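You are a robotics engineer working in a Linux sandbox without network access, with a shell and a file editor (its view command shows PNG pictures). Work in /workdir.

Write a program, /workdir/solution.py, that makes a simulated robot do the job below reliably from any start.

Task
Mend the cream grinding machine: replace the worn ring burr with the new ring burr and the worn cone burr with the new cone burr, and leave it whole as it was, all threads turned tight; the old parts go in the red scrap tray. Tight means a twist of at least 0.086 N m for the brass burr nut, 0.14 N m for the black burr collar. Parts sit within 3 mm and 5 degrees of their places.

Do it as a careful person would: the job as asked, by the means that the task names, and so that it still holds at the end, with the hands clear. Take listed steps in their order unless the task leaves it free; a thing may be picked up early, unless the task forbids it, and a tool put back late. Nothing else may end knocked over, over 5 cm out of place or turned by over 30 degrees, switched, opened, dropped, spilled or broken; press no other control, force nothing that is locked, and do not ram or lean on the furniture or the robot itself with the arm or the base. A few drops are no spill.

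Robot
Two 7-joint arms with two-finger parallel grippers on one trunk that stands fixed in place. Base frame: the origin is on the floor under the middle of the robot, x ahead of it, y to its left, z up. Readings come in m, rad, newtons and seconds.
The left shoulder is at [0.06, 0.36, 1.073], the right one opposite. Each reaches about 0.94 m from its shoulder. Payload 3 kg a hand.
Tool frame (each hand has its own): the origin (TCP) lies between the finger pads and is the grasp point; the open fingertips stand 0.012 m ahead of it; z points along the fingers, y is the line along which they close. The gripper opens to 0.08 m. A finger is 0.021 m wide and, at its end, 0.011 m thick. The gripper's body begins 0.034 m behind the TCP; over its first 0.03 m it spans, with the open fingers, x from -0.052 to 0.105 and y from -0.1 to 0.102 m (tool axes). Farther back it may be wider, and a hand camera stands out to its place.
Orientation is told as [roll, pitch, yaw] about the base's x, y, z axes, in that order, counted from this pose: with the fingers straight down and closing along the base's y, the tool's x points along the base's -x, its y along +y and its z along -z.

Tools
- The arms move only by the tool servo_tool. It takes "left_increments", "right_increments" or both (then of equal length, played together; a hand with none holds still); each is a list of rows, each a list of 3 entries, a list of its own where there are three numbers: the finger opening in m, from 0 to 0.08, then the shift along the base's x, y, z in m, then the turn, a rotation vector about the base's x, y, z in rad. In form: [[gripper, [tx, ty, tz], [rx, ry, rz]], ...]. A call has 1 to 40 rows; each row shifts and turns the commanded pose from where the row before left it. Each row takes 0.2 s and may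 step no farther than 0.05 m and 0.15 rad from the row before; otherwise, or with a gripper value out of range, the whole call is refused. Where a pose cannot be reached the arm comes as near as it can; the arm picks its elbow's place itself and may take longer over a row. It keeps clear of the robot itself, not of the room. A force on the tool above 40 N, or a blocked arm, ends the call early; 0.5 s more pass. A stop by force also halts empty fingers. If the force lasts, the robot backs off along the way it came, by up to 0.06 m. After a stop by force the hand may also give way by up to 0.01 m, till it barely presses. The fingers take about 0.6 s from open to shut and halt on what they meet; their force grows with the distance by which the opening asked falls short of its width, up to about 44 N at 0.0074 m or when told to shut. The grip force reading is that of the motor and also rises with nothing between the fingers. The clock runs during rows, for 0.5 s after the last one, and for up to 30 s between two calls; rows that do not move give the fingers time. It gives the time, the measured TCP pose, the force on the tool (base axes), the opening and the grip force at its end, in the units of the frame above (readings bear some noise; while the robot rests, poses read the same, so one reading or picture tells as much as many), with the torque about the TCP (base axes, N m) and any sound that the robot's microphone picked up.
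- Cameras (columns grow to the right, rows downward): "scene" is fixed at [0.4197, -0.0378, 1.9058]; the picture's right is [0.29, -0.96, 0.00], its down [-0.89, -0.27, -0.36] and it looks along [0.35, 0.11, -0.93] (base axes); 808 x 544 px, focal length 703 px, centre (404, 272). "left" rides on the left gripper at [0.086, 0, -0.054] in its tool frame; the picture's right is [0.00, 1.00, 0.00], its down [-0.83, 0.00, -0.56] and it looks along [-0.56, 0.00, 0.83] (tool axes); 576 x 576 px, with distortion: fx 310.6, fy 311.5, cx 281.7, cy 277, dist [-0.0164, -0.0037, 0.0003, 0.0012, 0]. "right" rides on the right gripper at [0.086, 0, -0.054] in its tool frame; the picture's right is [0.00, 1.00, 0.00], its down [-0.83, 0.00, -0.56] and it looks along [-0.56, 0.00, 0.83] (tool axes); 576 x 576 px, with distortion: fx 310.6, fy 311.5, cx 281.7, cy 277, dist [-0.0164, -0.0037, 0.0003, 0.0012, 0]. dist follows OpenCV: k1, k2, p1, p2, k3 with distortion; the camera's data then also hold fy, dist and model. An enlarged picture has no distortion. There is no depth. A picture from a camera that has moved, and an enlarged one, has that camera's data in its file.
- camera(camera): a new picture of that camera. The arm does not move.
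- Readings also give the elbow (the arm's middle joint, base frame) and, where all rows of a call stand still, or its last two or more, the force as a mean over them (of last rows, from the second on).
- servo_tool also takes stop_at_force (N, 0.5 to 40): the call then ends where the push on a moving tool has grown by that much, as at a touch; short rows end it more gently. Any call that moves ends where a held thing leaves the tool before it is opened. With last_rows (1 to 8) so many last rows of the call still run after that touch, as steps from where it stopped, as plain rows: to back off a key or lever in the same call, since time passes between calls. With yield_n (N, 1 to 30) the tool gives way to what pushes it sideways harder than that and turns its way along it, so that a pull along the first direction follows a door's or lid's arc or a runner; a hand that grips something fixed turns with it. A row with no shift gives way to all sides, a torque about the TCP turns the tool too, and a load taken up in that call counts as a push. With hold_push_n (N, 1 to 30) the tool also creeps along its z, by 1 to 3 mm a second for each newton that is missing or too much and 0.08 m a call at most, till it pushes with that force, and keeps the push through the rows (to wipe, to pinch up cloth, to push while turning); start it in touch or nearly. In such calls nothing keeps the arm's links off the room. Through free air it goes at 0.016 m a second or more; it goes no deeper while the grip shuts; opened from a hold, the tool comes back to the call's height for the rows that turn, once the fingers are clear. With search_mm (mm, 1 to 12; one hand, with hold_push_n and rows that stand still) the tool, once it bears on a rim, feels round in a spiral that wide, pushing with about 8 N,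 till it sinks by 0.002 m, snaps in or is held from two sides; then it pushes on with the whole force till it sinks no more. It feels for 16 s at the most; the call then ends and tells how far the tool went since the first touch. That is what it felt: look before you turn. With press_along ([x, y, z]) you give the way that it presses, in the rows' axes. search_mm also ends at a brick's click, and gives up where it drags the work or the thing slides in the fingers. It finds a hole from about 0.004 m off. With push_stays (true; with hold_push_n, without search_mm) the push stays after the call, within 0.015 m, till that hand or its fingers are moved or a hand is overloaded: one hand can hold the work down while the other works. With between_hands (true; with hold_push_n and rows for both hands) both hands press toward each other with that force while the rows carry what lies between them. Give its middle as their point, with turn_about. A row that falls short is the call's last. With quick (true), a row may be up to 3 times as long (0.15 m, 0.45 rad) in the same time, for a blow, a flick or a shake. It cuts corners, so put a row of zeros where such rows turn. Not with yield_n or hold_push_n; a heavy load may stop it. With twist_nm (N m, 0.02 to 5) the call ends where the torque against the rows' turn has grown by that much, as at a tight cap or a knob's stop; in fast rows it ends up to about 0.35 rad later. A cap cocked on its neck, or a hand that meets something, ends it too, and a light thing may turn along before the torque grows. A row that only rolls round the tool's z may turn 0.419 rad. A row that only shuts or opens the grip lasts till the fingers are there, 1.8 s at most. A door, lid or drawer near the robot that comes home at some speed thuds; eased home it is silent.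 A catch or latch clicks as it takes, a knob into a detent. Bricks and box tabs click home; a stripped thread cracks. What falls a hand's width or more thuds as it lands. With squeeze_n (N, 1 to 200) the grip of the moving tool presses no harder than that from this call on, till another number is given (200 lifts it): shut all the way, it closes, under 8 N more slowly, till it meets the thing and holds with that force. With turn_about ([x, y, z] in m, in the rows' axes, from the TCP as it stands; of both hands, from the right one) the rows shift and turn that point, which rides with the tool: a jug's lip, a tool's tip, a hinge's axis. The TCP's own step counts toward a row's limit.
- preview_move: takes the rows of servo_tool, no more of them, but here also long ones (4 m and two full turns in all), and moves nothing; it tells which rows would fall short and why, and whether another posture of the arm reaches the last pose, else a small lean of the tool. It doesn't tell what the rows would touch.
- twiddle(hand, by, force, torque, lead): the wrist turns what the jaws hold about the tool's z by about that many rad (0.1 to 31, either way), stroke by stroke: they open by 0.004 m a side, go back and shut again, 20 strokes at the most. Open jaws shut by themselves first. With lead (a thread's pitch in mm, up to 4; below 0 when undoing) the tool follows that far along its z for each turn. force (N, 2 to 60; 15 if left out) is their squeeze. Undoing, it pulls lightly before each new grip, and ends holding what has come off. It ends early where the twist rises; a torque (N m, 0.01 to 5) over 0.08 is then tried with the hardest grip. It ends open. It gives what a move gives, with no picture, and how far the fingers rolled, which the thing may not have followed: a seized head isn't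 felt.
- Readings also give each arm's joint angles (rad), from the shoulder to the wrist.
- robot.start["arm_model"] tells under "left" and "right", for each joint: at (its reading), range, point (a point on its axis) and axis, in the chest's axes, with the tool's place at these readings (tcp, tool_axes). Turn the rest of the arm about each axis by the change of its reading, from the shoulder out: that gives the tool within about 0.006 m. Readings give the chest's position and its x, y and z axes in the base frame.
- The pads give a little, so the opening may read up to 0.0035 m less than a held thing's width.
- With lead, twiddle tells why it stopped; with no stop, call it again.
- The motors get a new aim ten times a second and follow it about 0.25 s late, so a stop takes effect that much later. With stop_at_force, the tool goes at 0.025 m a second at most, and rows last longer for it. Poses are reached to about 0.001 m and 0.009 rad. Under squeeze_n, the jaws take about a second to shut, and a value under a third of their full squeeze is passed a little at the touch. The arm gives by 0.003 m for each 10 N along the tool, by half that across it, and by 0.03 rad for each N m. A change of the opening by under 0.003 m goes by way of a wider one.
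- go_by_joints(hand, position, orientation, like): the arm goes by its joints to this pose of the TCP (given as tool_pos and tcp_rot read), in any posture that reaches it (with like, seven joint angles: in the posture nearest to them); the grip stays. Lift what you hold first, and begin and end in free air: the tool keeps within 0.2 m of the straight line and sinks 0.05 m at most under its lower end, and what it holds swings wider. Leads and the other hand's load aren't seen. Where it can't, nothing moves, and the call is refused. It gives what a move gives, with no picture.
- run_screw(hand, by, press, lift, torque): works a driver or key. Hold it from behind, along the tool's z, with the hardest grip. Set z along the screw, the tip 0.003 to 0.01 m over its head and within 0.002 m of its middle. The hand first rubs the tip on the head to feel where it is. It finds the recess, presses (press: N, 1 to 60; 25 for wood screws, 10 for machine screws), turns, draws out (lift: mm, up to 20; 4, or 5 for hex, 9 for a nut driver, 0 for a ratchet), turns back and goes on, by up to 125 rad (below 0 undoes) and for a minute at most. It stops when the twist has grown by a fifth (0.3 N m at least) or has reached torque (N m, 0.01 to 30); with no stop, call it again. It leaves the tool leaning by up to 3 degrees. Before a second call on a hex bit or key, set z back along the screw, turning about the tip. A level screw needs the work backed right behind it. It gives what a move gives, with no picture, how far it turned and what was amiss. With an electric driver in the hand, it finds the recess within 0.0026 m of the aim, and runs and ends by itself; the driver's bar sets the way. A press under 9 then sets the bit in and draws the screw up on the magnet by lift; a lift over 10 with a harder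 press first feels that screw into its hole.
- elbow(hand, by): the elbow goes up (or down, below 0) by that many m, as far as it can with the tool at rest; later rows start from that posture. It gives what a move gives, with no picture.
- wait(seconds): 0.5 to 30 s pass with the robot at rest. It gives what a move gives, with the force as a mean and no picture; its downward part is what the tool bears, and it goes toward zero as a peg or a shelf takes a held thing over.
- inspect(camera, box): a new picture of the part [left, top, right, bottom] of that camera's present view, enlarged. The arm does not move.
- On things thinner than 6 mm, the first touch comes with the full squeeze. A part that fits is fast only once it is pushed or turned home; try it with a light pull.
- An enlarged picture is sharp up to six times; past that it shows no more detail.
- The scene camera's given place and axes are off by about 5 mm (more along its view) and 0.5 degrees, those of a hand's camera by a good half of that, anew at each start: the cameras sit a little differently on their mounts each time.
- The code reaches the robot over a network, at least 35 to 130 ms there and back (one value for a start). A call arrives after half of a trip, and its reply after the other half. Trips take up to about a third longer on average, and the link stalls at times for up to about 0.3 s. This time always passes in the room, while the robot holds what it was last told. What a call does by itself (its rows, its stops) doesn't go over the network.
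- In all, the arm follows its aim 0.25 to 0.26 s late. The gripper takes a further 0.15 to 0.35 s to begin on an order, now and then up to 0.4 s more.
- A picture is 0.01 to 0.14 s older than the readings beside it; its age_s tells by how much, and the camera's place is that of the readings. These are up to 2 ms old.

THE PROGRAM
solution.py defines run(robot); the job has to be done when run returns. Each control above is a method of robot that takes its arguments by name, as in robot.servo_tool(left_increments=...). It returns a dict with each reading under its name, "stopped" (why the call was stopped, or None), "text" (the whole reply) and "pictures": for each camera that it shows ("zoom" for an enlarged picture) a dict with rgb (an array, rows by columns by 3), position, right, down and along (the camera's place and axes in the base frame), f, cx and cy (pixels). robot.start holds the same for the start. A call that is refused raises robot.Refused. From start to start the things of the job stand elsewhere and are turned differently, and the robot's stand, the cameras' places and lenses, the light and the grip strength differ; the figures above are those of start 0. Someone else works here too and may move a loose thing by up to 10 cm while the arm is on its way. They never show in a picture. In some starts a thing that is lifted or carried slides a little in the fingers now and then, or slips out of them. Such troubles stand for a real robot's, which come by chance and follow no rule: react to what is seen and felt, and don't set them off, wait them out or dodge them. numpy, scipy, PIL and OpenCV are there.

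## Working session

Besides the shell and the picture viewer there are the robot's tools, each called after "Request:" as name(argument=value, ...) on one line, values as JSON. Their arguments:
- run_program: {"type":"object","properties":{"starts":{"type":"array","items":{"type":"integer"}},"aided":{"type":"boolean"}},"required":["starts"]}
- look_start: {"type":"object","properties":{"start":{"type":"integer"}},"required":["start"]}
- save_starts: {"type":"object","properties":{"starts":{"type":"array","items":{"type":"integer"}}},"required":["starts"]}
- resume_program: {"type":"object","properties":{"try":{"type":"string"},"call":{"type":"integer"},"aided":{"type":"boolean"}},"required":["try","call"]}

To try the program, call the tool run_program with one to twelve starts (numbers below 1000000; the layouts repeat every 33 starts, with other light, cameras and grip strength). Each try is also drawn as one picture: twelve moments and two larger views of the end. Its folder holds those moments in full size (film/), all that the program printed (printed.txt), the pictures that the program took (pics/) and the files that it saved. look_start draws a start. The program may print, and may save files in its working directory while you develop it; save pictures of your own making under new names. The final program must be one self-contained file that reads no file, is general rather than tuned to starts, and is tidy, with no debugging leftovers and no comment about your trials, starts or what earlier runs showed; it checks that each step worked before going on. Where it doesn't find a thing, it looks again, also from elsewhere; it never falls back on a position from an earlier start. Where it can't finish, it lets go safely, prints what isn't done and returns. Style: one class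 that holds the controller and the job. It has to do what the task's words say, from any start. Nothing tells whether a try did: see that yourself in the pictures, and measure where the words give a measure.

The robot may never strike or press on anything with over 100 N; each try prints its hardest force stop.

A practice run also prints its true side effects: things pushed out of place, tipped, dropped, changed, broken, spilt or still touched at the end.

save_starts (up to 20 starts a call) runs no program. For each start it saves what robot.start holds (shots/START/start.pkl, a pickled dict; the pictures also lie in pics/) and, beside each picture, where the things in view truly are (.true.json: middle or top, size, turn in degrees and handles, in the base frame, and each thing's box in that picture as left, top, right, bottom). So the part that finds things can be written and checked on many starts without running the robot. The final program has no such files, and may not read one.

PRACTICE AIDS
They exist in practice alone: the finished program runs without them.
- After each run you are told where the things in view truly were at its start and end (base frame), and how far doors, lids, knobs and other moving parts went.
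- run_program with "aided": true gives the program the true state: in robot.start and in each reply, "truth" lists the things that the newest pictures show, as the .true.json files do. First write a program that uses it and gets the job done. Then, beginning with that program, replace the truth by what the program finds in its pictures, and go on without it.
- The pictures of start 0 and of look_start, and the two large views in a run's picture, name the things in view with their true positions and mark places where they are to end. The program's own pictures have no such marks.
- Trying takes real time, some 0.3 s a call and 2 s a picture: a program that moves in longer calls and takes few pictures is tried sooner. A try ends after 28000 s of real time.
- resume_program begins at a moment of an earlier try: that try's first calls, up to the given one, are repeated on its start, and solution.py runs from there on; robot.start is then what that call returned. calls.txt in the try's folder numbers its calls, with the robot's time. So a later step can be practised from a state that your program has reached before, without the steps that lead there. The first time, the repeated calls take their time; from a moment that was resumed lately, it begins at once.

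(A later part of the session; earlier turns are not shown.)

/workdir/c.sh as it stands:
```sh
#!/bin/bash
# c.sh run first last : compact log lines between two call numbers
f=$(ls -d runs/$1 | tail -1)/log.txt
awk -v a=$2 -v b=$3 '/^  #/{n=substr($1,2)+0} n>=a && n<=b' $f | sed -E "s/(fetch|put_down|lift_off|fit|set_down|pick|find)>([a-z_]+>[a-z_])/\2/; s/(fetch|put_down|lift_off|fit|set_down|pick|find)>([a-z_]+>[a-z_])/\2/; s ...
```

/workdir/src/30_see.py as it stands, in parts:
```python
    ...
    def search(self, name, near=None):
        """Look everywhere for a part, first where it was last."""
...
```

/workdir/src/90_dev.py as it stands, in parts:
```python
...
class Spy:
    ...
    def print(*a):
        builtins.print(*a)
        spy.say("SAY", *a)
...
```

```bash
cd /workdir && W=230 ./c.sh 021_start180 50 85 | grep -v "^->"
```

```text
#50 PIC 26 right right search>spot_part>picture
#51 PIC 27 right zoom spot_part>look_at
locate ['cone'] foot [ 0.6873 -0.0811  0.7527] moved [ 0.6 -1.   0.9] lean 1.8 seen 0.9 [('new cone',[0.688,-0.08,0.764],0.752,0)]
locate ['cone'] foot [ 0.6875 -0.0805  0.7518] moved [ 0.2  0.6 -0. ] lean 0.0 seen 0.85 [('new cone',[0.688,-0.08,0.764],0.752,0)]
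BEGIN bring hopper board
BEGIN lift_off right hopper
#52 82.2 place_machine>look_at_machine r n1 p[0.6903,-0.1727,1.0377] e[0.3,-1.0,-0.2] r[0.0,0.3,0.292] F[0.23,-0.09,0.05] T-0.01 E[0.29,-0.3,1.29] w0.0799 g0.1  
#53 84.2 place_machine>look_at_machine>go r n7 p[0.7131,0.0109,1.0025] e[-0.1,0.8,-0.3] r[-0.002,0.002,0.517] F[-0.17,0.56,0.1] T0.0 E[0.31,-0.24,1.25] w0.0799 g0.0  
#54 PIC 28 right zoom place_machine>look_at_machine
locate ['collar','hopper'] foot [0.7131 0.0102 0.7516] moved [-0.1  0.1 -0.2] lean 0.0 seen 0.93 [('bean hopper',[0.713,0.01,0.923],0.892,0)]
#55 PIC 29 right right place_machine>picture
fit_flat [0.7131 0.0102 0.7518] [0.05  0.251]
#56 85.6 lift_off r n1 p[0.7131,0.0107,1.0025] e[-0.1,0.6,-0.3] r[-0.002,0.002,0.517] F[0.24,-0.33,0.18] T-0.03 E[0.31,-0.24,1.25] w0.0799 g0.0  
#57 86.9 lift_off>go r n3 p[0.7121,0.01,0.984] e[-1.0,-0.2,-0.8] r[-0.002,0.002,0.517] F[0.18,0.27,-0.39] T0.02 E[0.31,-0.24,1.25] w0.0799 g0.1  
#58 87.9 close_on>feel_down>home_in r n2 p[0.712,0.01,0.984] e[-1.1,-0.2,-0.8] r[-0.002,0.002,0.517] F[-0.13,0.09,-0.22] T-0.02 E[0.31,-0.24,1.25] w0.0799 g0.0  
#59 89.0 close_on>feel_down>home_in>trim r n2 p[0.7132,0.0099,0.9847] e[-0.8,-0.5,-0.7] r[-0.002,0.004,0.517] F[0.3,0.0,-0.5] T0.01 E[0.31,-0.24,1.25] w0.0799 g0.1  
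#60 89.8 close_on>feel_down>feel r n1 p[0.7131,0.0101,0.9799] e[-0.9,-0.3,-0.6] r[-0.002,0.004,0.517] F[0.1,-0.1,0.2] T0.01 E[0.31,-0.24,1.25] w0.0799 g0.2 
#61 92.5 close_on>feel_down>feel r n10 p[0.7143,0.0107,0.9355] e[0.3,0.3,0.1] r[-0.002,0.002,0.517] F[-1.1,-0.2,-1.0] T0.02 E[0.32,-0.24,1.24] w0.0799 g0.0 
#62 93.5 close_on>feel_down>trim r n2 p[0.7132,0.0102,0.9344] e[0.2,0.2,-0.5] r[0.007,0.0,0.516] F[0.7,0.0,0.1] T0.0 E[0.31,-0.24,1.24] w0.0799 g0.1  
#63 95.3 close_on>grip r n1 p[0.7132,0.0104,0.9344] e[0.2,0.4,-0.5] r[0.007,0.0,0.516] F[-0.18,0.05,0.12] T0.01 E[0.31,-0.24,1.24] w0.0574 g29.4 
#64 97.1 lift_off>feel r n6 p[0.7137,0.0103,0.9632] e[0.7,0.3,-0.6] r[0.007,0.0,0.516] F[0.0,0.7,-0.2] T0.02 E[0.31,-0.24,1.24] w0.0574 g29.9 
BEGIN set_down right hopper [ 0.6252 -0.2409  0.7948  0.      0.      0.2531]
#65 102.4 set_down>go r n10 p[0.6255,-0.2402,0.9746] e[0.3,0.7,-0.2] r[0.0,0.003,0.256] F[0.5,-0.4,-0.4] T0.02 E[0.2,-0.33,1.36] w0.0574 g28.7   cpu1.9
#66 106.6 set_down>go r n14 p[0.6247,-0.2412,0.8356] e[-0.5,-0.3,0.8] r[0.0,-0.002,0.255] F[0.03,-0.08,-0.5] T-0.01 E[0.27,-0.32,1.32] w0.0574 g29.3  
#67 PIC 30 right zoom look_in_hand
locate ['hopper'] foot [ 0.625  -0.2413  0.7927] moved [ 0.2 -0.2  0.1] lean 0.4 seen 0.85 [('bean hopper',[0.624,-0.241,0.824],0.793,0)]
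#68 107.9 put_down>set_down r n2 p[0.6256,-0.2408,0.8352] e[0.0,-0.2,0.4] r[0.0,-0.002,0.255] F[0.2,0.5,-0.2] T-0.02 E[0.27,-0.32,1.32] w0.0574 g29.5  
#69 110.3 set_down>feel r n18 p[0.6261,-0.2404,0.8158] e[0.5,0.2,34.0] r[0.0,-0.004,0.255] F[-1.0,0.3,0.4] T0.04 E[0.28,-0.32,1.31] w0.0571 g27.9 row 9: F; the commanded pose now lies on the row's line,as far along as the tool got
SAY something is in the way of the hopper
#70 112.3 set_down>back_up r n7 p[0.6264,-0.2404,0.876] e[0.8,0.2,0.2] r[0.0,-0.002,0.255] F[-0.12,0.13,-0.52] T-0.02 E[0.25,-0.33,1.34] w0.0571 g27.6  
BEGIN set_down right hopper [ 0.6972 -0.2889  0.7948  0.      0.     -0.0866]
#71 115.3 set_down>go r n3 p[0.6985,-0.2886,0.865] e[1.3,0.3,0.2] r[0.003,-0.001,-0.089] F[0.9,0.6,0.6] T0.05 E[0.29,-0.33,1.3] w0.0571 g28.3   cpu1.8
#72 117.0 set_down>go r n5 p[0.6981,-0.2888,0.8349] e[0.9,0.1,0.1] r[0.002,-0.001,-0.087] F[0.0,-0.05,-0.66] T0.02 E[0.3,-0.33,1.29] w0.0571 g28.0  
#73 PIC 31 right zoom look_in_hand
locate ['hopper'] foot [ 0.6935 -0.2868  0.794 ] moved [-4.8  2.2  1.9] lean 0.3 seen 0.47 [('bean hopper',[0.697,-0.289,0.802],0.771,0)]
locate ['hopper'] foot [ 0.6925 -0.286   0.7941] moved [-5.8  2.9  2.1] lean 0.5 seen 0.42 [('bean hopper',[0.697,-0.289,0.802],0.771,0)]
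#74 120.5 put_down>set_down r n2 p[0.697,-0.2889,0.8348] e[0.8,0.1,0.0] r[0.002,-0.001,-0.087] F[0.4,-0.2,-0.9] T-0.01 E[0.3,-0.33,1.29] w0.0571 g28.0   cpu2.5
#75 122.9 set_down>feel r n18 p[0.696,-0.2888,0.8156] e[-0.2,0.2,33.1] r[0.002,-0.001,-0.087] F[0.4,-0.5,-1.1] T0.0 E[0.31,-0.33,1.28] w0.0571 g28.3 row 8: F; the commanded pose now lies on the row's line,as far along as the tool 
SAY something is in the way of the hopper
#76 124.9 set_down>back_up r n7 p[0.6972,-0.2893,0.8762] e[1.0,-0.3,0.6] r[0.002,-0.001,-0.087] F[-0.36,-0.02,-0.53] T0.01 E[0.28,-0.33,1.31] w0.0571 g28.5  
BEGIN set_down right hopper [ 0.8052 -0.1089  0.7948  0.      0.      1.8295]
#77 130.8 set_down>go r n14 p[0.8054,-0.1075,0.8444] e[0.2,1.4,-0.4] r[-0.007,0.002,1.824] F[-0.8,1.0,-0.4] T-0.03 E[0.37,-0.28,1.15] w0.0571 g28.0   cpu2.2
#78 132.0 set_down>go r n3 p[0.805,-0.1088,0.8342] e[-0.2,0.1,-0.6] r[0.002,0.002,1.826] F[0.33,0.12,-0.33] T-0.01 E[0.37,-0.28,1.14] w0.0571 g28.1  
#79 PIC 32 right zoom look_in_hand
locate ['hopper'] foot [ 0.806  -0.1106  0.7897] moved [ 0.9 -1.9 -1.7] lean 1.6 seen 0.41 [('bean hopper',[0.805,-0.11,0.802],0.771,0)]
locate ['hopper'] foot [ 0.8049 -0.1189  0.7945] moved [ -0.2 -10.2   3.2] lean 16.0 seen 0.41 [('bean hopper',[0.805,-0.11,0.802],0.771,0)]
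#80 135.6 put_down>set_down r n2 p[0.805,-0.1088,0.8343] e[-0.4,0.2,-0.5] r[0.002,0.002,1.826] F[1.0,-0.1,-1.1] T-0.02 E[0.37,-0.28,1.14] w0.0571 g28.2   cpu2.7
#81 137.9 set_down>feel r n18 p[0.8055,-0.1083,0.8158] e[0.1,0.7,32.6] r[0.002,0.002,1.824] F[-1.0,0.5,0.2] T0.0 E[0.37,-0.28,1.13] w0.0571 g28.3 row 8: F; the commanded pose now lies on the row's line,as far along as the tool got
SAY something is in the way of the hopper
#82 139.9 set_down>back_up r n7 p[0.8057,-0.1099,0.8761] e[0.3,-0.9,0.3] r[0.002,0.002,1.826] F[-0.05,0.08,-0.39] T-0.04 E[0.37,-0.29,1.16] w0.0571 g28.0  
BEGIN set_down right hopper [ 0.6972 -0.1809  0.7948  0.      0.      0.5626]
#83 144.3 set_down>go r n10 p[0.6982,-0.1802,0.8552] e[1.0,0.7,0.4] r[-0.002,-0.002,0.569] F[-0.3,-0.4,0.3] T-0.03 E[0.31,-0.31,1.28] w0.0571 g28.0   cpu1.8
#84 145.8 set_down>go r n4 p[0.6972,-0.1807,0.8348] e[0.0,0.2,0.0] r[-0.002,-0.002,0.56] F[-0.09,-0.01,-0.65] T0.01 E[0.31,-0.31,1.27] w0.0571 g28.1  
#85 PIC 33 right zoom look_in_hand
locate ['hopper'] foot [ 0.6964 -0.1813  0.7902] moved [-1.1 -0.4 -1.8] lean 0.7 seen 0.5 [('bean hopper',[0.697,-0.181,0.802],0.771,0)]
locate ['hopper'] foot [ 0.6902 -0.181   0.7932] moved [-7.3 -0.2  1.2] lean 7.5 seen 0.55 [('bean hopper',[0.697,-0.181,0.802],0.771,0)]
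```

```bash
cd /workdir && grep -n "SAY\|BEGIN" runs/021_start219/log.txt | cut -c1-150; grep -n "SAY\|BEGIN" runs/021_start172/log.txt | tail -22 | cut -c1-150
```

```text
74:BEGIN search new ring
154:BEGIN search new cone
166:BEGIN bring hopper board
167:BEGIN lift_off right hopper
183:BEGIN set_down right hopper [ 0.6489 -0.1582  0.795   0.      0.      0.6189]
185:SAY the hopper slipped out of the right hand
187:BEGIN search hopper [ 0.6601 -0.131   0.752 ]
211:BEGIN bring collar board
212:BEGIN lift_off right collar
250:BEGIN set_down right collar [0.6249 0.1778 0.776  0.     0.     1.0496]
264:BEGIN bring worn ring tray
265:BEGIN lift_off right worn ring
282:BEGIN set_down right worn ring [ 0.8079 -0.1997  0.7795  0.      0.      1.4725]
296:BEGIN bring nut board
297:BEGIN lift_off right nut
365:BEGIN set_down right nut [ 0.7929 -0.1102  0.7668  0.      0.      1.8331]
379:BEGIN bring worn cone tray
380:BEGIN lift_off right worn cone
396:BEGIN set_down right worn cone [ 0.8057 -0.2627  0.782   0.      0.     -1.527 ]
410:BEGIN bring new cone machine
419:BEGIN pick left new cone
433:BEGIN fit left new cone
450:BEGIN bring nut machine
459:BEGIN pick right nut
474:BEGIN fit right nut
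476:SAY the nut slipped out of the right hand
478:BEGIN search nut [ 0.7858 -0.0968  0.752 ]
487:SAY neither hand can get at the nut where it seems to be
488:BEGIN search nut [0.4189 0.41   0.74  ]
659:SAY stopped: the nut is nowhere to be seen within reach
662:SAY not done: the nut to the machine, the new ring to the machine, the collar to the machine, the hopper to the machine
394:BEGIN pick right nut
411:BEGIN fit right nut
481:SAY the nut holds against a twist of 0.11 N m or more
489:BEGIN bring new ring machine
498:BEGIN pick left new ring
517:BEGIN fit left new ring
518:BEGIN set_down left new ring [ 0.7933  0.1776  0.7761  0.     -0.101  -0.2893]
539:BEGIN pick left new ring
554:BEGIN fit left new ring
573:BEGIN bring collar machine
581:BEGIN pick left collar
597:BEGIN fit left collar
652:SAY the collar holds against a twist of 0.17 N m or more
660:BEGIN bring hopper machine
669:BEGIN pick right hopper
685:BEGIN fit right hopper
713:BEGIN search worn ring [ 0.8057 -0.271   0.7562]
721:BEGIN search worn cone [ 0.8053 -0.209   0.756 ]
764:BEGIN bring worn cone tray
765:SAY neither hand can get at the worn cone where it seems to be
766:BEGIN search worn cone [ 0.4192 -0.4082  0.7399]
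837:SAY the machine is mended
```

```bash
cd /workdir && sed -n '183,210p;474,500p' runs/021_start219/log.txt | sed -E "s/\(0\.[0-9]*, 0\.[0-9]*, 0\.[0-9]*\) foot/foot/; s/ burr//g; s/, /,/g; s/^ +//" | cut -c1-230
```

```text
BEGIN set_down right hopper [ 0.6489 -0.1582  0.795   0.      0.      0.6189]
#65 104.0 put_down>set_down>go r n7 p[0.6595,-0.1337,0.9757] e[10.6,24.5,0.7] r[0.0,-0.005,0.599] F[-0.6,-1.7,1.3] T0.02 E[0.25,-0.31,1.33] w0.0002 g22.5  heard: thud | stopped in row 7 (right hand): the held thing left the tool; 
SAY the hopper slipped out of the right hand
#66 105.5 put_down>release>set_fingers r n1 p[0.6601,-0.131,0.9752] e[0.6,2.7,-0.5] r[0.002,-0.003,0.602] F[0.05,0.15,-0.09] T-0.01 E[0.25,-0.31,1.33] w0.012 g0.0  
BEGIN search hopper [ 0.6601 -0.131   0.752 ]
#67 107.1 find>search>viewpoints>look_over>go r n5 p[0.6404,-0.1362,0.9613] e[0.7,2.3,-0.2] r[-0.002,0.298,0.367] F[-0.48,0.01,0.11] T0.0 E[0.27,-0.29,1.31] w0.08 g0.0  
#68 PIC 30 right right find>search>spot_part>picture
#69 PIC 31 right zoom find>search>spot_part>look_at>close_up
locate ['hopper'] foot [ 0.6222 -0.1693  0.751 ] moved [-4.4 -2.4 -0.9] lean 2.9 seen 0.35 [('bean hopper',[0.631,-0.165,0.781],0.748,90)]
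-> has_colour ['hopper'] True
locate ['hopper'] foot [ 0.6202 -0.1943  0.7823] moved [  1.2   1.8 -14.9] lean 90.4 seen 0.87 [('bean hopper',[0.631,-0.165,0.781],0.748,90)]
locate ['hopper'] foot [ 0.6259 -0.1739  0.7491] moved [ 1.7 -6.1 -2.1] lean 6.0 seen 0.31 [('bean hopper',[0.631,-0.165,0.781],0.748,90)]
locate ['hopper'] foot [ 0.5903 -0.1502  0.7835] moved [ 2.2  3.  -2.4] lean 89.1 seen 0.29 [('bean hopper',[0.631,-0.165,0.781],0.748,90)]
locate ['hopper'] foot [ 0.6202 -0.1942  0.782 ] moved [ 0.1 -3.7 -0.6] lean 89.9 seen 0.89 [('bean hopper',[0.631,-0.165,0.781],0.748,90)]
locate ['hopper'] foot [ 0.6255 -0.1472  0.8259] moved [-2.6 -5.2  8. ] lean 150.9 seen 0.42 [('bean hopper',[0.631,-0.165,0.781],0.748,90)]
locate ['hopper'] foot [ 0.6462 -0.1808  0.7554] moved [-5.2 -0.8 -2.6] lean 23.1 seen 0.36 [('bean hopper',[0.631,-0.165,0.781],0.748,90)]
locate ['hopper'] foot [ 0.6202 -0.1942  0.7822] moved [ 8.7 -2.3 -5.4] lean 90.1 seen 0.87 [('bean hopper',[0.631,-0.165,0.781],0.748,90)]
locate ['hopper'] foot [ 0.6223 -0.1766  0.823 ] moved [0.3 5.5 9.6] lean 146.9 seen 0.45 [('bean hopper',[0.631,-0.165,0.781],0.748,90)]
locate ['hopper'] foot [ 0.5902 -0.1484  0.7868] moved [-1.3  2.7  4.1] lean 87.5 seen 0.29 [('bean hopper',[0.631,-0.165,0.781],0.748,90)]
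locate ['hopper'] foot [ 0.6225 -0.1695  0.7497] moved [-9.7  5.1 -2.7] lean 2.8 seen 0.33 [('bean hopper',[0.631,-0.165,0.781],0.748,90)]
locate ['hopper'] foot [ 0.6362 -0.1823  0.7571] moved [3.4 1.  2.1] lean 22.1 seen 0.33 [('bean hopper',[0.631,-0.165,0.781],0.748,90)]
locate ['hopper'] foot [ 0.6459 -0.1606  0.7544] moved [ 1.2  4.7 -1.4] lean 20.6 seen 0.29 [('bean hopper',[0.631,-0.165,0.781],0.748,90)]
locate ['hopper'] foot [ 0.6202 -0.1942  0.782 ] moved [-0.  -0.1 -0. ] lean 90.1 seen 0.88 [('bean hopper',[0.631,-0.165,0.781],0.748,90)]
-> has_colour ['hopper'] True
-> has_colour ['hopper'] True
-> look_at ['right','hopper'] True
-> spot_part ['right','hopper'] True
-> search ['hopper'] None
BEGIN fit right nut
#267 447.8 fit>go r n15 p[0.7849,-0.0974,0.9274] e[72.2,-107.2,-7.4] r[-0.007,-0.01,1.691] F[0.1,-0.5,-0.6] T-0.02 E[0.35,-0.28,1.21] w0.0 g22.9  stopped in row 8 (right hand): the held thing left the tool; the commanded pose is n
SAY the nut slipped out of the right hand
#268 449.0 put_down>release>set_fingers r n1 p[0.7858,-0.0968,0.9279] e[0.9,0.6,0.5] r[-0.009,-0.009,1.691] F[-0.09,-0.01,-0.22] T0.0 E[0.34,-0.28,1.21] w0.0121 g0.1  
BEGIN search nut [ 0.7858 -0.0968  0.752 ]
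#269 454.7 find>search>viewpoints>look_over>go r n26 p[0.782,-0.0756,0.9616] e[0.6,-0.1,0.1] r[0.0,0.304,-1.351] F[-0.24,-0.25,-0.28] T0.0 E[0.33,-0.26,1.22] w0.0795 g0.0  
#270 PIC 56 right right find>search>spot_part>picture
#271 PIC 57 right zoom find>search>spot_part>look_at>close_up
locate ['nut'] foot [ 0.7643 -0.1322  0.7523] moved [ 0.1 -0.   0.3] lean 6.4 seen 0.81 [('brass nut',[0.765,-0.131,0.76],0.752,180)]
-> has_colour ['nut'] True
-> look_at ['right','nut'] True
-> spot_part ['right','nut'] True
-> search ['nut'] None
SAY neither hand can get at the nut where it seems to be
BEGIN search nut [0.4189 0.41   0.74  ]
#272 458.7 find>search>viewpoints>look_over>go>go r n14 p[0.4203,-0.4089,1.1028] e[0.2,1.1,-0.2] r[0.003,0.0,-0.002] F[-0.63,-0.63,0.38] T0.02 E[-0.05,-0.41,1.37] w0.0795 g0.0  
#273 460.5 find>search>viewpoints>look_over>go l n6 p[0.3982,0.4063,0.9485] e[-1.2,-1.0,-1.5] r[-0.002,0.3,0.136] F[0.42,0.2,-0.9] T-0.01 E[0.06,0.36,1.4] w0.0798 g0.0  
#274 PIC 58 left left find>search>spot_part>picture
#275 PIC 59 left zoom find>search>spot_part>look_at>close_up
locate ['nut'] foot [0.5169 0.1397 0.7397] moved [-4.3 -3.7 -0.2] lean 0.9 seen 0.29 
-> has_colour ['nut'] False
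-> look_at ['left','nut'] False
#276 PIC 60 left zoom find>search>spot_part>look_at>close_up
locate ['nut'] foot [0.5175 0.2042 0.739 ] moved [-3.7  5.3 -1. ] lean 1.4 seen 0.3 
-> has_colour ['nut'] False
-> look_at ['left','nut'] False
-> spot_part ['left','nut'] False
```

```bash
cd /workdir && sed -n '517,524p;704,837p' runs/021_start172/log.txt | grep -v "0.003, 0.09) foot" | sed -E "s/\(0\.[0-9]*, 0\.[0-9]*, 0\.[0-9]*\) foot/foot/; s/ burr//g; s/, /,/g; s/^ +//" | cut -c1-200; grep -h fit_flat runs/021_*/log.txt | awk '{print $(NF-1),$NF}' | tr -d '[]' | head -60 | tr '\n' ';'
```

```text
BEGIN fit left new ring
BEGIN set_down left new ring [ 0.7933  0.1776  0.7761  0.     -0.101  -0.2893]
#362 626.7 put_down>set_down>go l n2 p[0.797,0.1777,0.8121] e[3.7,0.1,-4.0] r[0.002,-0.099,-0.291] F[-0.4,0.7,-0.4] T-0.02 E[0.36,0.3,1.19] w0.045 g25.7  
#363 628.5 put_down>set_down>go l n2 p[0.7962,0.1785,0.8118] e[2.9,0.9,-4.3] r[0.002,-0.1,-0.293] F[0.06,-0.04,-1.01] T0.0 E[0.36,0.3,1.19] w0.045 g26.5  
#364 PIC 57 left zoom put_down>set_down>look_in_hand>close_up
locate ['ring'] foot [0.796  0.1788 0.7879] moved [0.1 0.2 0.8] lean 1.0 seen 0.89 [('new ring',[0.796,0.178,0.799],0.787,0)]
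#365 629.6 put_down>set_down l n2 p[0.7937,0.1776,0.8112] e[3.2,1.1,-4.9] r[0.002,-0.1,-0.293] F[0.8,0.0,-1.5] T-0.02 E[0.35,0.3,1.2] w0.045 g25.7  
#366 632.9 put_down>set_down>feel l n16 p[0.7934,0.1753,0.7766] e[2.9,-1.2,8.2] r[0.002,-0.101,-0.293] F[-0.4,0.1,0.6] T0.03 E[0.36,0.3,1.18] w0.045 g26.2 {'stop_at_force': 3.0} stopped in row 14 (lef
#502 PIC 75 right zoom place_machine>look_at_machine>close_up
locate ['collar','hopper'] foot [0.7126 0.0093 0.7521] moved [-0.1 -0.4  0.2] lean 0.0 seen 0.93 [('bean hopper',[0.713,0.009,0.923],0.892,0)]
#503 PIC 76 right right take_stock>place_machine>picture
fit_flat [0.7106 0.0083 0.7519] [0.005 0.297]
-> place_machine ['right'] True 0.017
#504 829.6 viewpoints>look_over>go r n14 p[0.7984,-0.2079,0.9585] e[0.1,-2.4,-1.6] r[0.0,0.557,1.861] F[0.17,-0.02,-0.41] T0.0 E[0.34,-0.29,1.23] w0.0799 g0.0  
#505 PIC 77 right right mend>take_stock>picture
fit_flat [ 0.8087 -0.237   0.7519] [0.    0.619]
-> spot_tray [] True
BEGIN search worn ring [ 0.8057 -0.271   0.7562]
#506 837.7 viewpoints>look_over>go r n36 p[0.8083,-0.3042,0.9651] e[3.1,-2.0,0.7] r[0.0,0.553,-1.582] F[-0.02,0.14,-0.61] T0.0 E[0.34,-0.4,1.24] w0.0799 g0.1  
#507 PIC 78 right zoom search>look_at>close_up
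locate ['ring'] foot [ 0.8049 -0.2701  0.7563] moved [-0.8  0.9  0.1] lean 3.2 seen 1.0 [('worn ring',[0.806,-0.271,0.768],0.756,0)]
-> has_colour ['worn ring'] True
locate ['ring'] foot [ 0.8058 -0.2709  0.7559] moved [ 1.  -0.7  0. ] lean 0.0 seen 1.0 [('worn ring',[0.806,-0.271,0.768],0.756,0)]
-> look_at ['right','worn ring'] True
-> search ['worn ring'] None
BEGIN search worn cone [ 0.8053 -0.209   0.756 ]
#508 842.6 viewpoints>look_over>go r n36 p[0.7224,-0.2468,1.0035] e[-73.0,-67.4,39.3] r[0.002,0.55,0.372] F[0.2,0.3,0.7] T-0.02 E[0.37,-0.3,1.15] w0.0799 g0.0  right hand out of reach,approached as fa
#509 845.9 look_over>go>go r n12 p[0.4188,-0.4084,1.1062] e[-1.3,1.6,3.3] r[-0.002,-0.001,-0.002] F[-0.29,-0.49,0.32] T-0.01 E[-0.05,-0.34,1.38] w0.0799 g0.0  
#510 848.6 viewpoints>look_over>go l n11 p[0.6906,0.1942,1.0362] e[0.3,2.2,-2.7] r[0.0,0.299,-0.258] F[0.1,-0.08,0.11] T0.03 E[0.29,0.3,1.3] w0.0802 g0.1  
#511 PIC 79 left zoom search>look_at>close_up
locate ['cone'] foot [ 0.8036 -0.212   0.7568] moved [-1.8 -3.1  0.7] lean 1.2 seen 0.26 [('worn cone',[0.805,-0.209,0.768],0.756,0)]
-> has_colour ['worn cone'] True
locate ['cone'] foot [ 0.7938 -0.2065  0.7549] moved [-0.   0.1  0.1] lean 33.8 seen 0.55 [('worn cone',[0.805,-0.209,0.768],0.756,0)]
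-> look_at ['left','worn cone'] False
#512 PIC 80 left left search>spot_part>picture
#513 PIC 81 left zoom spot_part>look_at>close_up
locate ['cone'] foot [1.0084 0.1831 0.7443] moved [-0.5 -0.2  4.4] lean 10.9 seen 0.79 
-> has_colour ['worn cone'] True
locate ['cone'] foot [0.996  0.184  0.7601] moved [-0.7  0.2  0.9] lean 132.7 seen 0.88 
-> has_colour ['worn cone'] True
-> has_colour ['worn cone'] True
-> look_at ['left','worn cone'] True
-> spot_part ['left','worn cone'] True
-> search ['worn cone'] None
BEGIN bring worn cone tray
SAY neither hand can get at the worn cone where it seems to be
BEGIN search worn cone [ 0.4192 -0.4082  0.7399]
#514 853.8 find>search>viewpoints>look_over>go>go l n11 p[0.4217,0.4122,1.1021] e[1.6,2.2,-0.8] r[0.0,0.002,0.0] F[-0.39,0.58,0.09] T-0.02 E[-0.05,0.37,1.38] w0.0802 g0.0  
#515 855.5 find>search>viewpoints>look_over>go r n6 p[0.3964,-0.4024,0.9512] e[-1.7,3.1,1.9] r[-0.003,0.302,-0.135] F[0.11,-0.03,-0.33] T-0.01 E[0.06,-0.35,1.4] w0.0799 g0.0  
#516 PIC 82 right right find>search>spot_part>picture
#517 PIC 83 right zoom find>search>spot_part>look_at>close_up
locate ['cone'] foot [ 0.5695 -0.204   0.7403] moved [2.9 0.6 0.4] lean 2.1 seen 0.34 
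-> has_colour ['worn cone'] False
-> look_at ['right','worn cone'] False
#518 PIC 84 right zoom find>search>spot_part>look_at>close_up
locate ['cone'] foot [ 0.4934 -0.1434  0.7398] moved [ 0.7 -0.4 -0.1] lean 2.7 seen 0.32 
-> has_colour ['worn cone'] True
locate ['cone'] foot [ 0.4793 -0.1585  0.7514] moved [ 0.4 -0.4 -0.1] lean 80.6 seen 0.33 
-> look_at ['right','worn cone'] False
#519 PIC 85 right zoom find>search>spot_part>look_at>close_up
locate ['cone'] foot [ 0.4647 -0.258   0.7403] moved [3.  0.2 0.4] lean 0.5 seen 0.2 
-> has_colour ['worn cone'] True
locate ['cone'] foot [ 0.4534 -0.2531  0.7511] moved [-2.6 -0.8 -1.6] lean 70.9 seen 0.0 
-> look_at ['right','worn cone'] False
-> spot_part ['right','worn cone'] False
#520 860.1 find>search>viewpoints>look_over>go>go r n6 p[0.4195,-0.4116,1.1044] e[-0.6,-1.6,1.5] r[-0.003,-0.002,-0.003] F[-0.27,-0.22,0.63] T-0.02 E[-0.05,-0.33,1.38] w0.0799 g0.0  
#521 862.9 find>search>viewpoints>look_over>go l n11 p[0.6918,0.1942,1.0353] e[1.5,2.2,-3.6] r[0.002,0.302,-0.256] F[-0.06,-0.23,0.23] T-0.02 E[0.29,0.31,1.29] w0.0802 g0.0  
#522 PIC 86 left left find>search>spot_part>picture
#523 PIC 87 left zoom find>search>spot_part>look_at>close_up
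locate ['cone'] foot [0.9745 0.3395 0.7391] moved [-4.7 14.7 -0.8] lean 7.0 seen 0.33 
-> has_colour ['worn cone'] False
-> look_at ['left','worn cone'] False
#524 PIC 88 left zoom find>search>spot_part>look_at>close_up
locate ['cone'] foot [0.9103 0.2972 0.7395] moved [-0.1 -8.5 -0.4] lean 1.6 seen 0.25 
-> has_colour ['worn cone'] False
-> look_at ['left','worn cone'] False
#525 PIC 89 left zoom find>search>spot_part>look_at>close_up
locate ['cone'] foot [ 1.0008 -0.1203  0.7405] moved [-2.4 -6.6  0.6] lean 1.7 seen 0.32 
-> has_colour ['worn cone'] False
-> look_at ['left','worn cone'] False
-> spot_part ['left','worn cone'] False
#526 866.5 find>search>viewpoints>look_over>go>go l n11 p[0.4197,0.4141,1.1015] e[-0.4,4.1,-1.4] r[0.004,0.0,0.0] F[-0.71,0.27,-0.01] T0.04 E[-0.05,0.37,1.38] w0.0802 g0.0  
#527 869.2 find>search>viewpoints>look_over>go r n11 p[0.6931,-0.1747,1.0388] e[2.9,-1.6,0.9] r[0.0,0.297,0.288] F[0.52,0.48,0.41] T0.01 E[0.3,-0.32,1.29] w0.0799 g0.1  
#528 PIC 90 right right find>search>spot_part>picture
#529 PIC 91 right zoom find>search>spot_part>look_at>close_up
locate ['cone'] foot [ 0.8058 -0.2092  0.7549] moved [ 1.4 -0.8 -0.9] lean 0.6 seen 0.95 [('worn cone',[0.805,-0.209,0.768],0.756,0)]
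-> has_colour ['worn cone'] True
locate ['cone'] foot [ 0.8055 -0.2092  0.7558] moved [-0.3  0.  -0.1] lean 0.0 seen 0.97 [('worn cone',[0.805,-0.209,0.768],0.756,0)]
-> look_at ['right','worn cone'] True
-> spot_part ['right','worn cone'] True
-> search ['worn cone'] None
#530 870.6 _run_code>withdraw>go l n2 p[0.4202,0.4139,1.1018] e[0.1,3.9,-1.1] r[0.004,0.0,-0.002] F[-0.05,0.0,-0.02] T0.02 E[-0.05,0.37,1.38] w0.0802 g0.1  
#531 873.4 _run_code>withdraw>go r n11 p[0.4195,-0.41,1.1047] e[-0.6,-0.0,1.8] r[0.0,0.0,0.005] F[-0.6,-0.4,-0.11] T0.0 E[-0.05,-0.33,1.38] w0.0799 g0.1  
SAY the machine is mended
0. 0.619;0. 0.958;0. 0.652;-0.05 0.251;0.013 0.321;0.013 0.364;-0.037 0.331;-0.037 0.339;-0.037 0.352;-0.037 0.316;0.013 0.382;-0.1 0.307;0.063 0.319;0.25 ;-0. 0.652;0. 0.592;0. 0.99;-0.017 0.649;-0.013 0.286;0. 0.375;-0.087 0.308;-0.037 0.335;0. 0.464;-0.037 0.348;0. 0.458;-0.037 0.334;-0.075 0.329;0. 0.382;0.025 0.265;0. 0.653;0.017 0.595;-0.001 1.002;0. 0.662;-0.008 0.255;-0.008 0.356;-0.033 0.336;-0.033 0.381;0.37 ;-0.033 0.375;-0.033 0.378;0.005 0.412;-0.033 0.345;0.067 0.347;0.017 0.272;0. 0.654;0.6 ;-0.001 0.975;-0.017 0.656;0.005 0.304;-0.02 0.333;0.42 ;-0.008 0.433;0.005 0.452;0.41 ;-0.008 0.455;0.017 0.414;0.017 0.418;0.017 0.401;0.005 0.343;0.005 0.297;
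```

View /workdir/runs/021_start219/film.png

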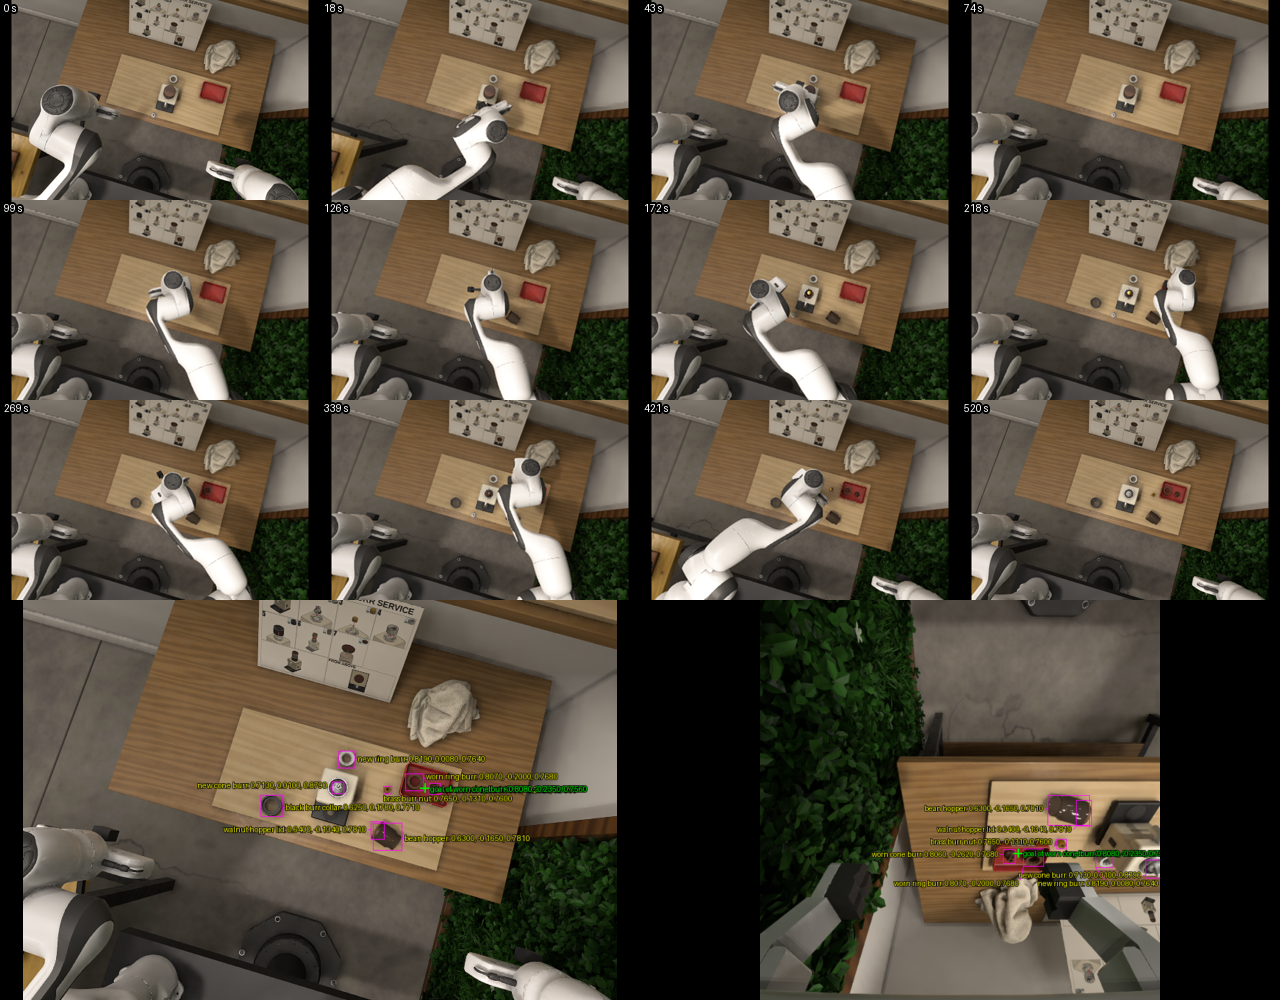

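```bash
cd /workdir && grep -h "#508" runs/021_start172/log.txt | cut -c150-700; python3 - <<'E'
import glob,re
for f in sorted(glob.glob('runs/01[4-7]*/log.txt')+glob.glob('runs/021*/log.txt')):
    L=open(f).read().split('\n'); out=[]
    for i,l in enumerate(L):
        if 'look_in_hand' in l and 'PIC' in l:
            m=re.search(r"locate \['(\w+)'\].*moved \[(.*?)\] lean (\S+) seen (\S+)",L[i+1])
            if m:
                mv=[float(x) for x in m[2].split()]
                if max(map(abs,mv))>3.5 or float(m[4])<0.7: out.append(f"slide {m[1]} {mv} lean {m[3]} seen {m[4]}")
        if 'left the tool' in l:
            t=[x for x in L[i:i+60] if 'locate' in x and "[('" in x]
            out.append('DROP '+l.split()[2]+' '+re.search(r'p\[.*?\]',l)[0]+' -> '+(t[0][t[0].index("[('"):][:70] if t else ''))
    if out: print(f[5:-8],*out[:4],sep='\n    ')
E
```

```text
3, 1.15] w0.0799 g0.0  right hand out of reach, approached as far as the arm can: row 20 (row 20: the arm is stretched; short by 0.006 m and 0.105 rad)
015_start105
    DROP fit>go p[0.6752, 0.117, 0.8085] -> [('new ring burr', [0.672, 0.116, 0.764], 0.752, 0)]
015_start111
    DROP fetch>pick p[0.612, 0.1699, 0.7958] -> [('brass burr nut', [0.613, 0.173, 0.76], 0.752, 0)]
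015_start131
    DROP put_down>set_down>go p[0.7507, -0.0175, 0.9367] -> [('brass burr nut', [0.75, -0.005, 0.872], 0.864, 180)]
017_start131
    DROP fetch>lift_off>feel p[0.7635, -0.0396, 0.9397] -> [('black burr collar', [0.763, -0.04, 0.888], 0.869, 0)]
    slide collar [0.3, 0.3, -4.8] lean 1.4 seen 0.95
017_start133
    slide collar [0.3, 0.0, -9.1] lean 0.1 seen 0.96
    slide cone [-0.2, 0.6, -4.8] lean 0.6 seen 0.94
017_start138
    slide collar [1.0, -0.6, -8.8] lean 0.2 seen 0.9
    slide ring [-0.2, 0.1, -5.4] lean 6.4 seen 0.91
017_start159
    DROP put_down>set_down>go p[0.764, -0.1089, 0.9545] -> [('worn cone burr', [0.731, -0.034, 0.876], 0.864, 0)]
    slide collar [-0.1, -0.1, -4.4] lean 0.2 seen 0.87
    DROP fit>go p[0.662, -0.1205, 0.9668] -> [('bean hopper', [0.646, -0.158, 0.783], 0.752, 0)]
021_start168
    slide collar [-0.5, -0.7, -8.0] lean 0.9 seen 0.41
021_start172
    slide ring [0.1, -0.3, -4.6] lean 0.5 seen 0.96
021_start174
    slide collar [0.6, 0.3, -6.3] lean 0.2 seen 0.97
021_start176
    slide collar [0.4, -0.3, -6.4] lean 0.4 seen 0.93
    DROP fetch>pick>close_on>grip>set_fingers p[0.5956, 0.0755, 0.7782] -> [('new cone burr', [0.713, -0.091, 0.933], 0.921, 0)]
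021_start180
    slide hopper [-4.8, 2.2, 1.9] lean 0.3 seen 0.47
    slide hopper [0.9, -1.9, -1.7] lean 1.6 seen 0.41
    slide hopper [-1.1, -0.4, -1.8] lean 0.7 seen 0.5
    slide hopper [-2.1, -3.3, -1.1] lean 1.4 seen 0.42
021_start186
    slide nut [0.8, -0.3, -4.2] lean 0.6 seen 0.88
021_start219
    DROP put_down>set_down>go p[0.6595, -0.1337, 0.9757] -> [('bean hopper', [0.631, -0.165, 0.781], 0.748, 90)]
    DROP fit>go p[0.7849, -0.0974, 0.9274] -> [('brass burr nut', [0.765, -0.131, 0.76], 0.752, 180)]
```

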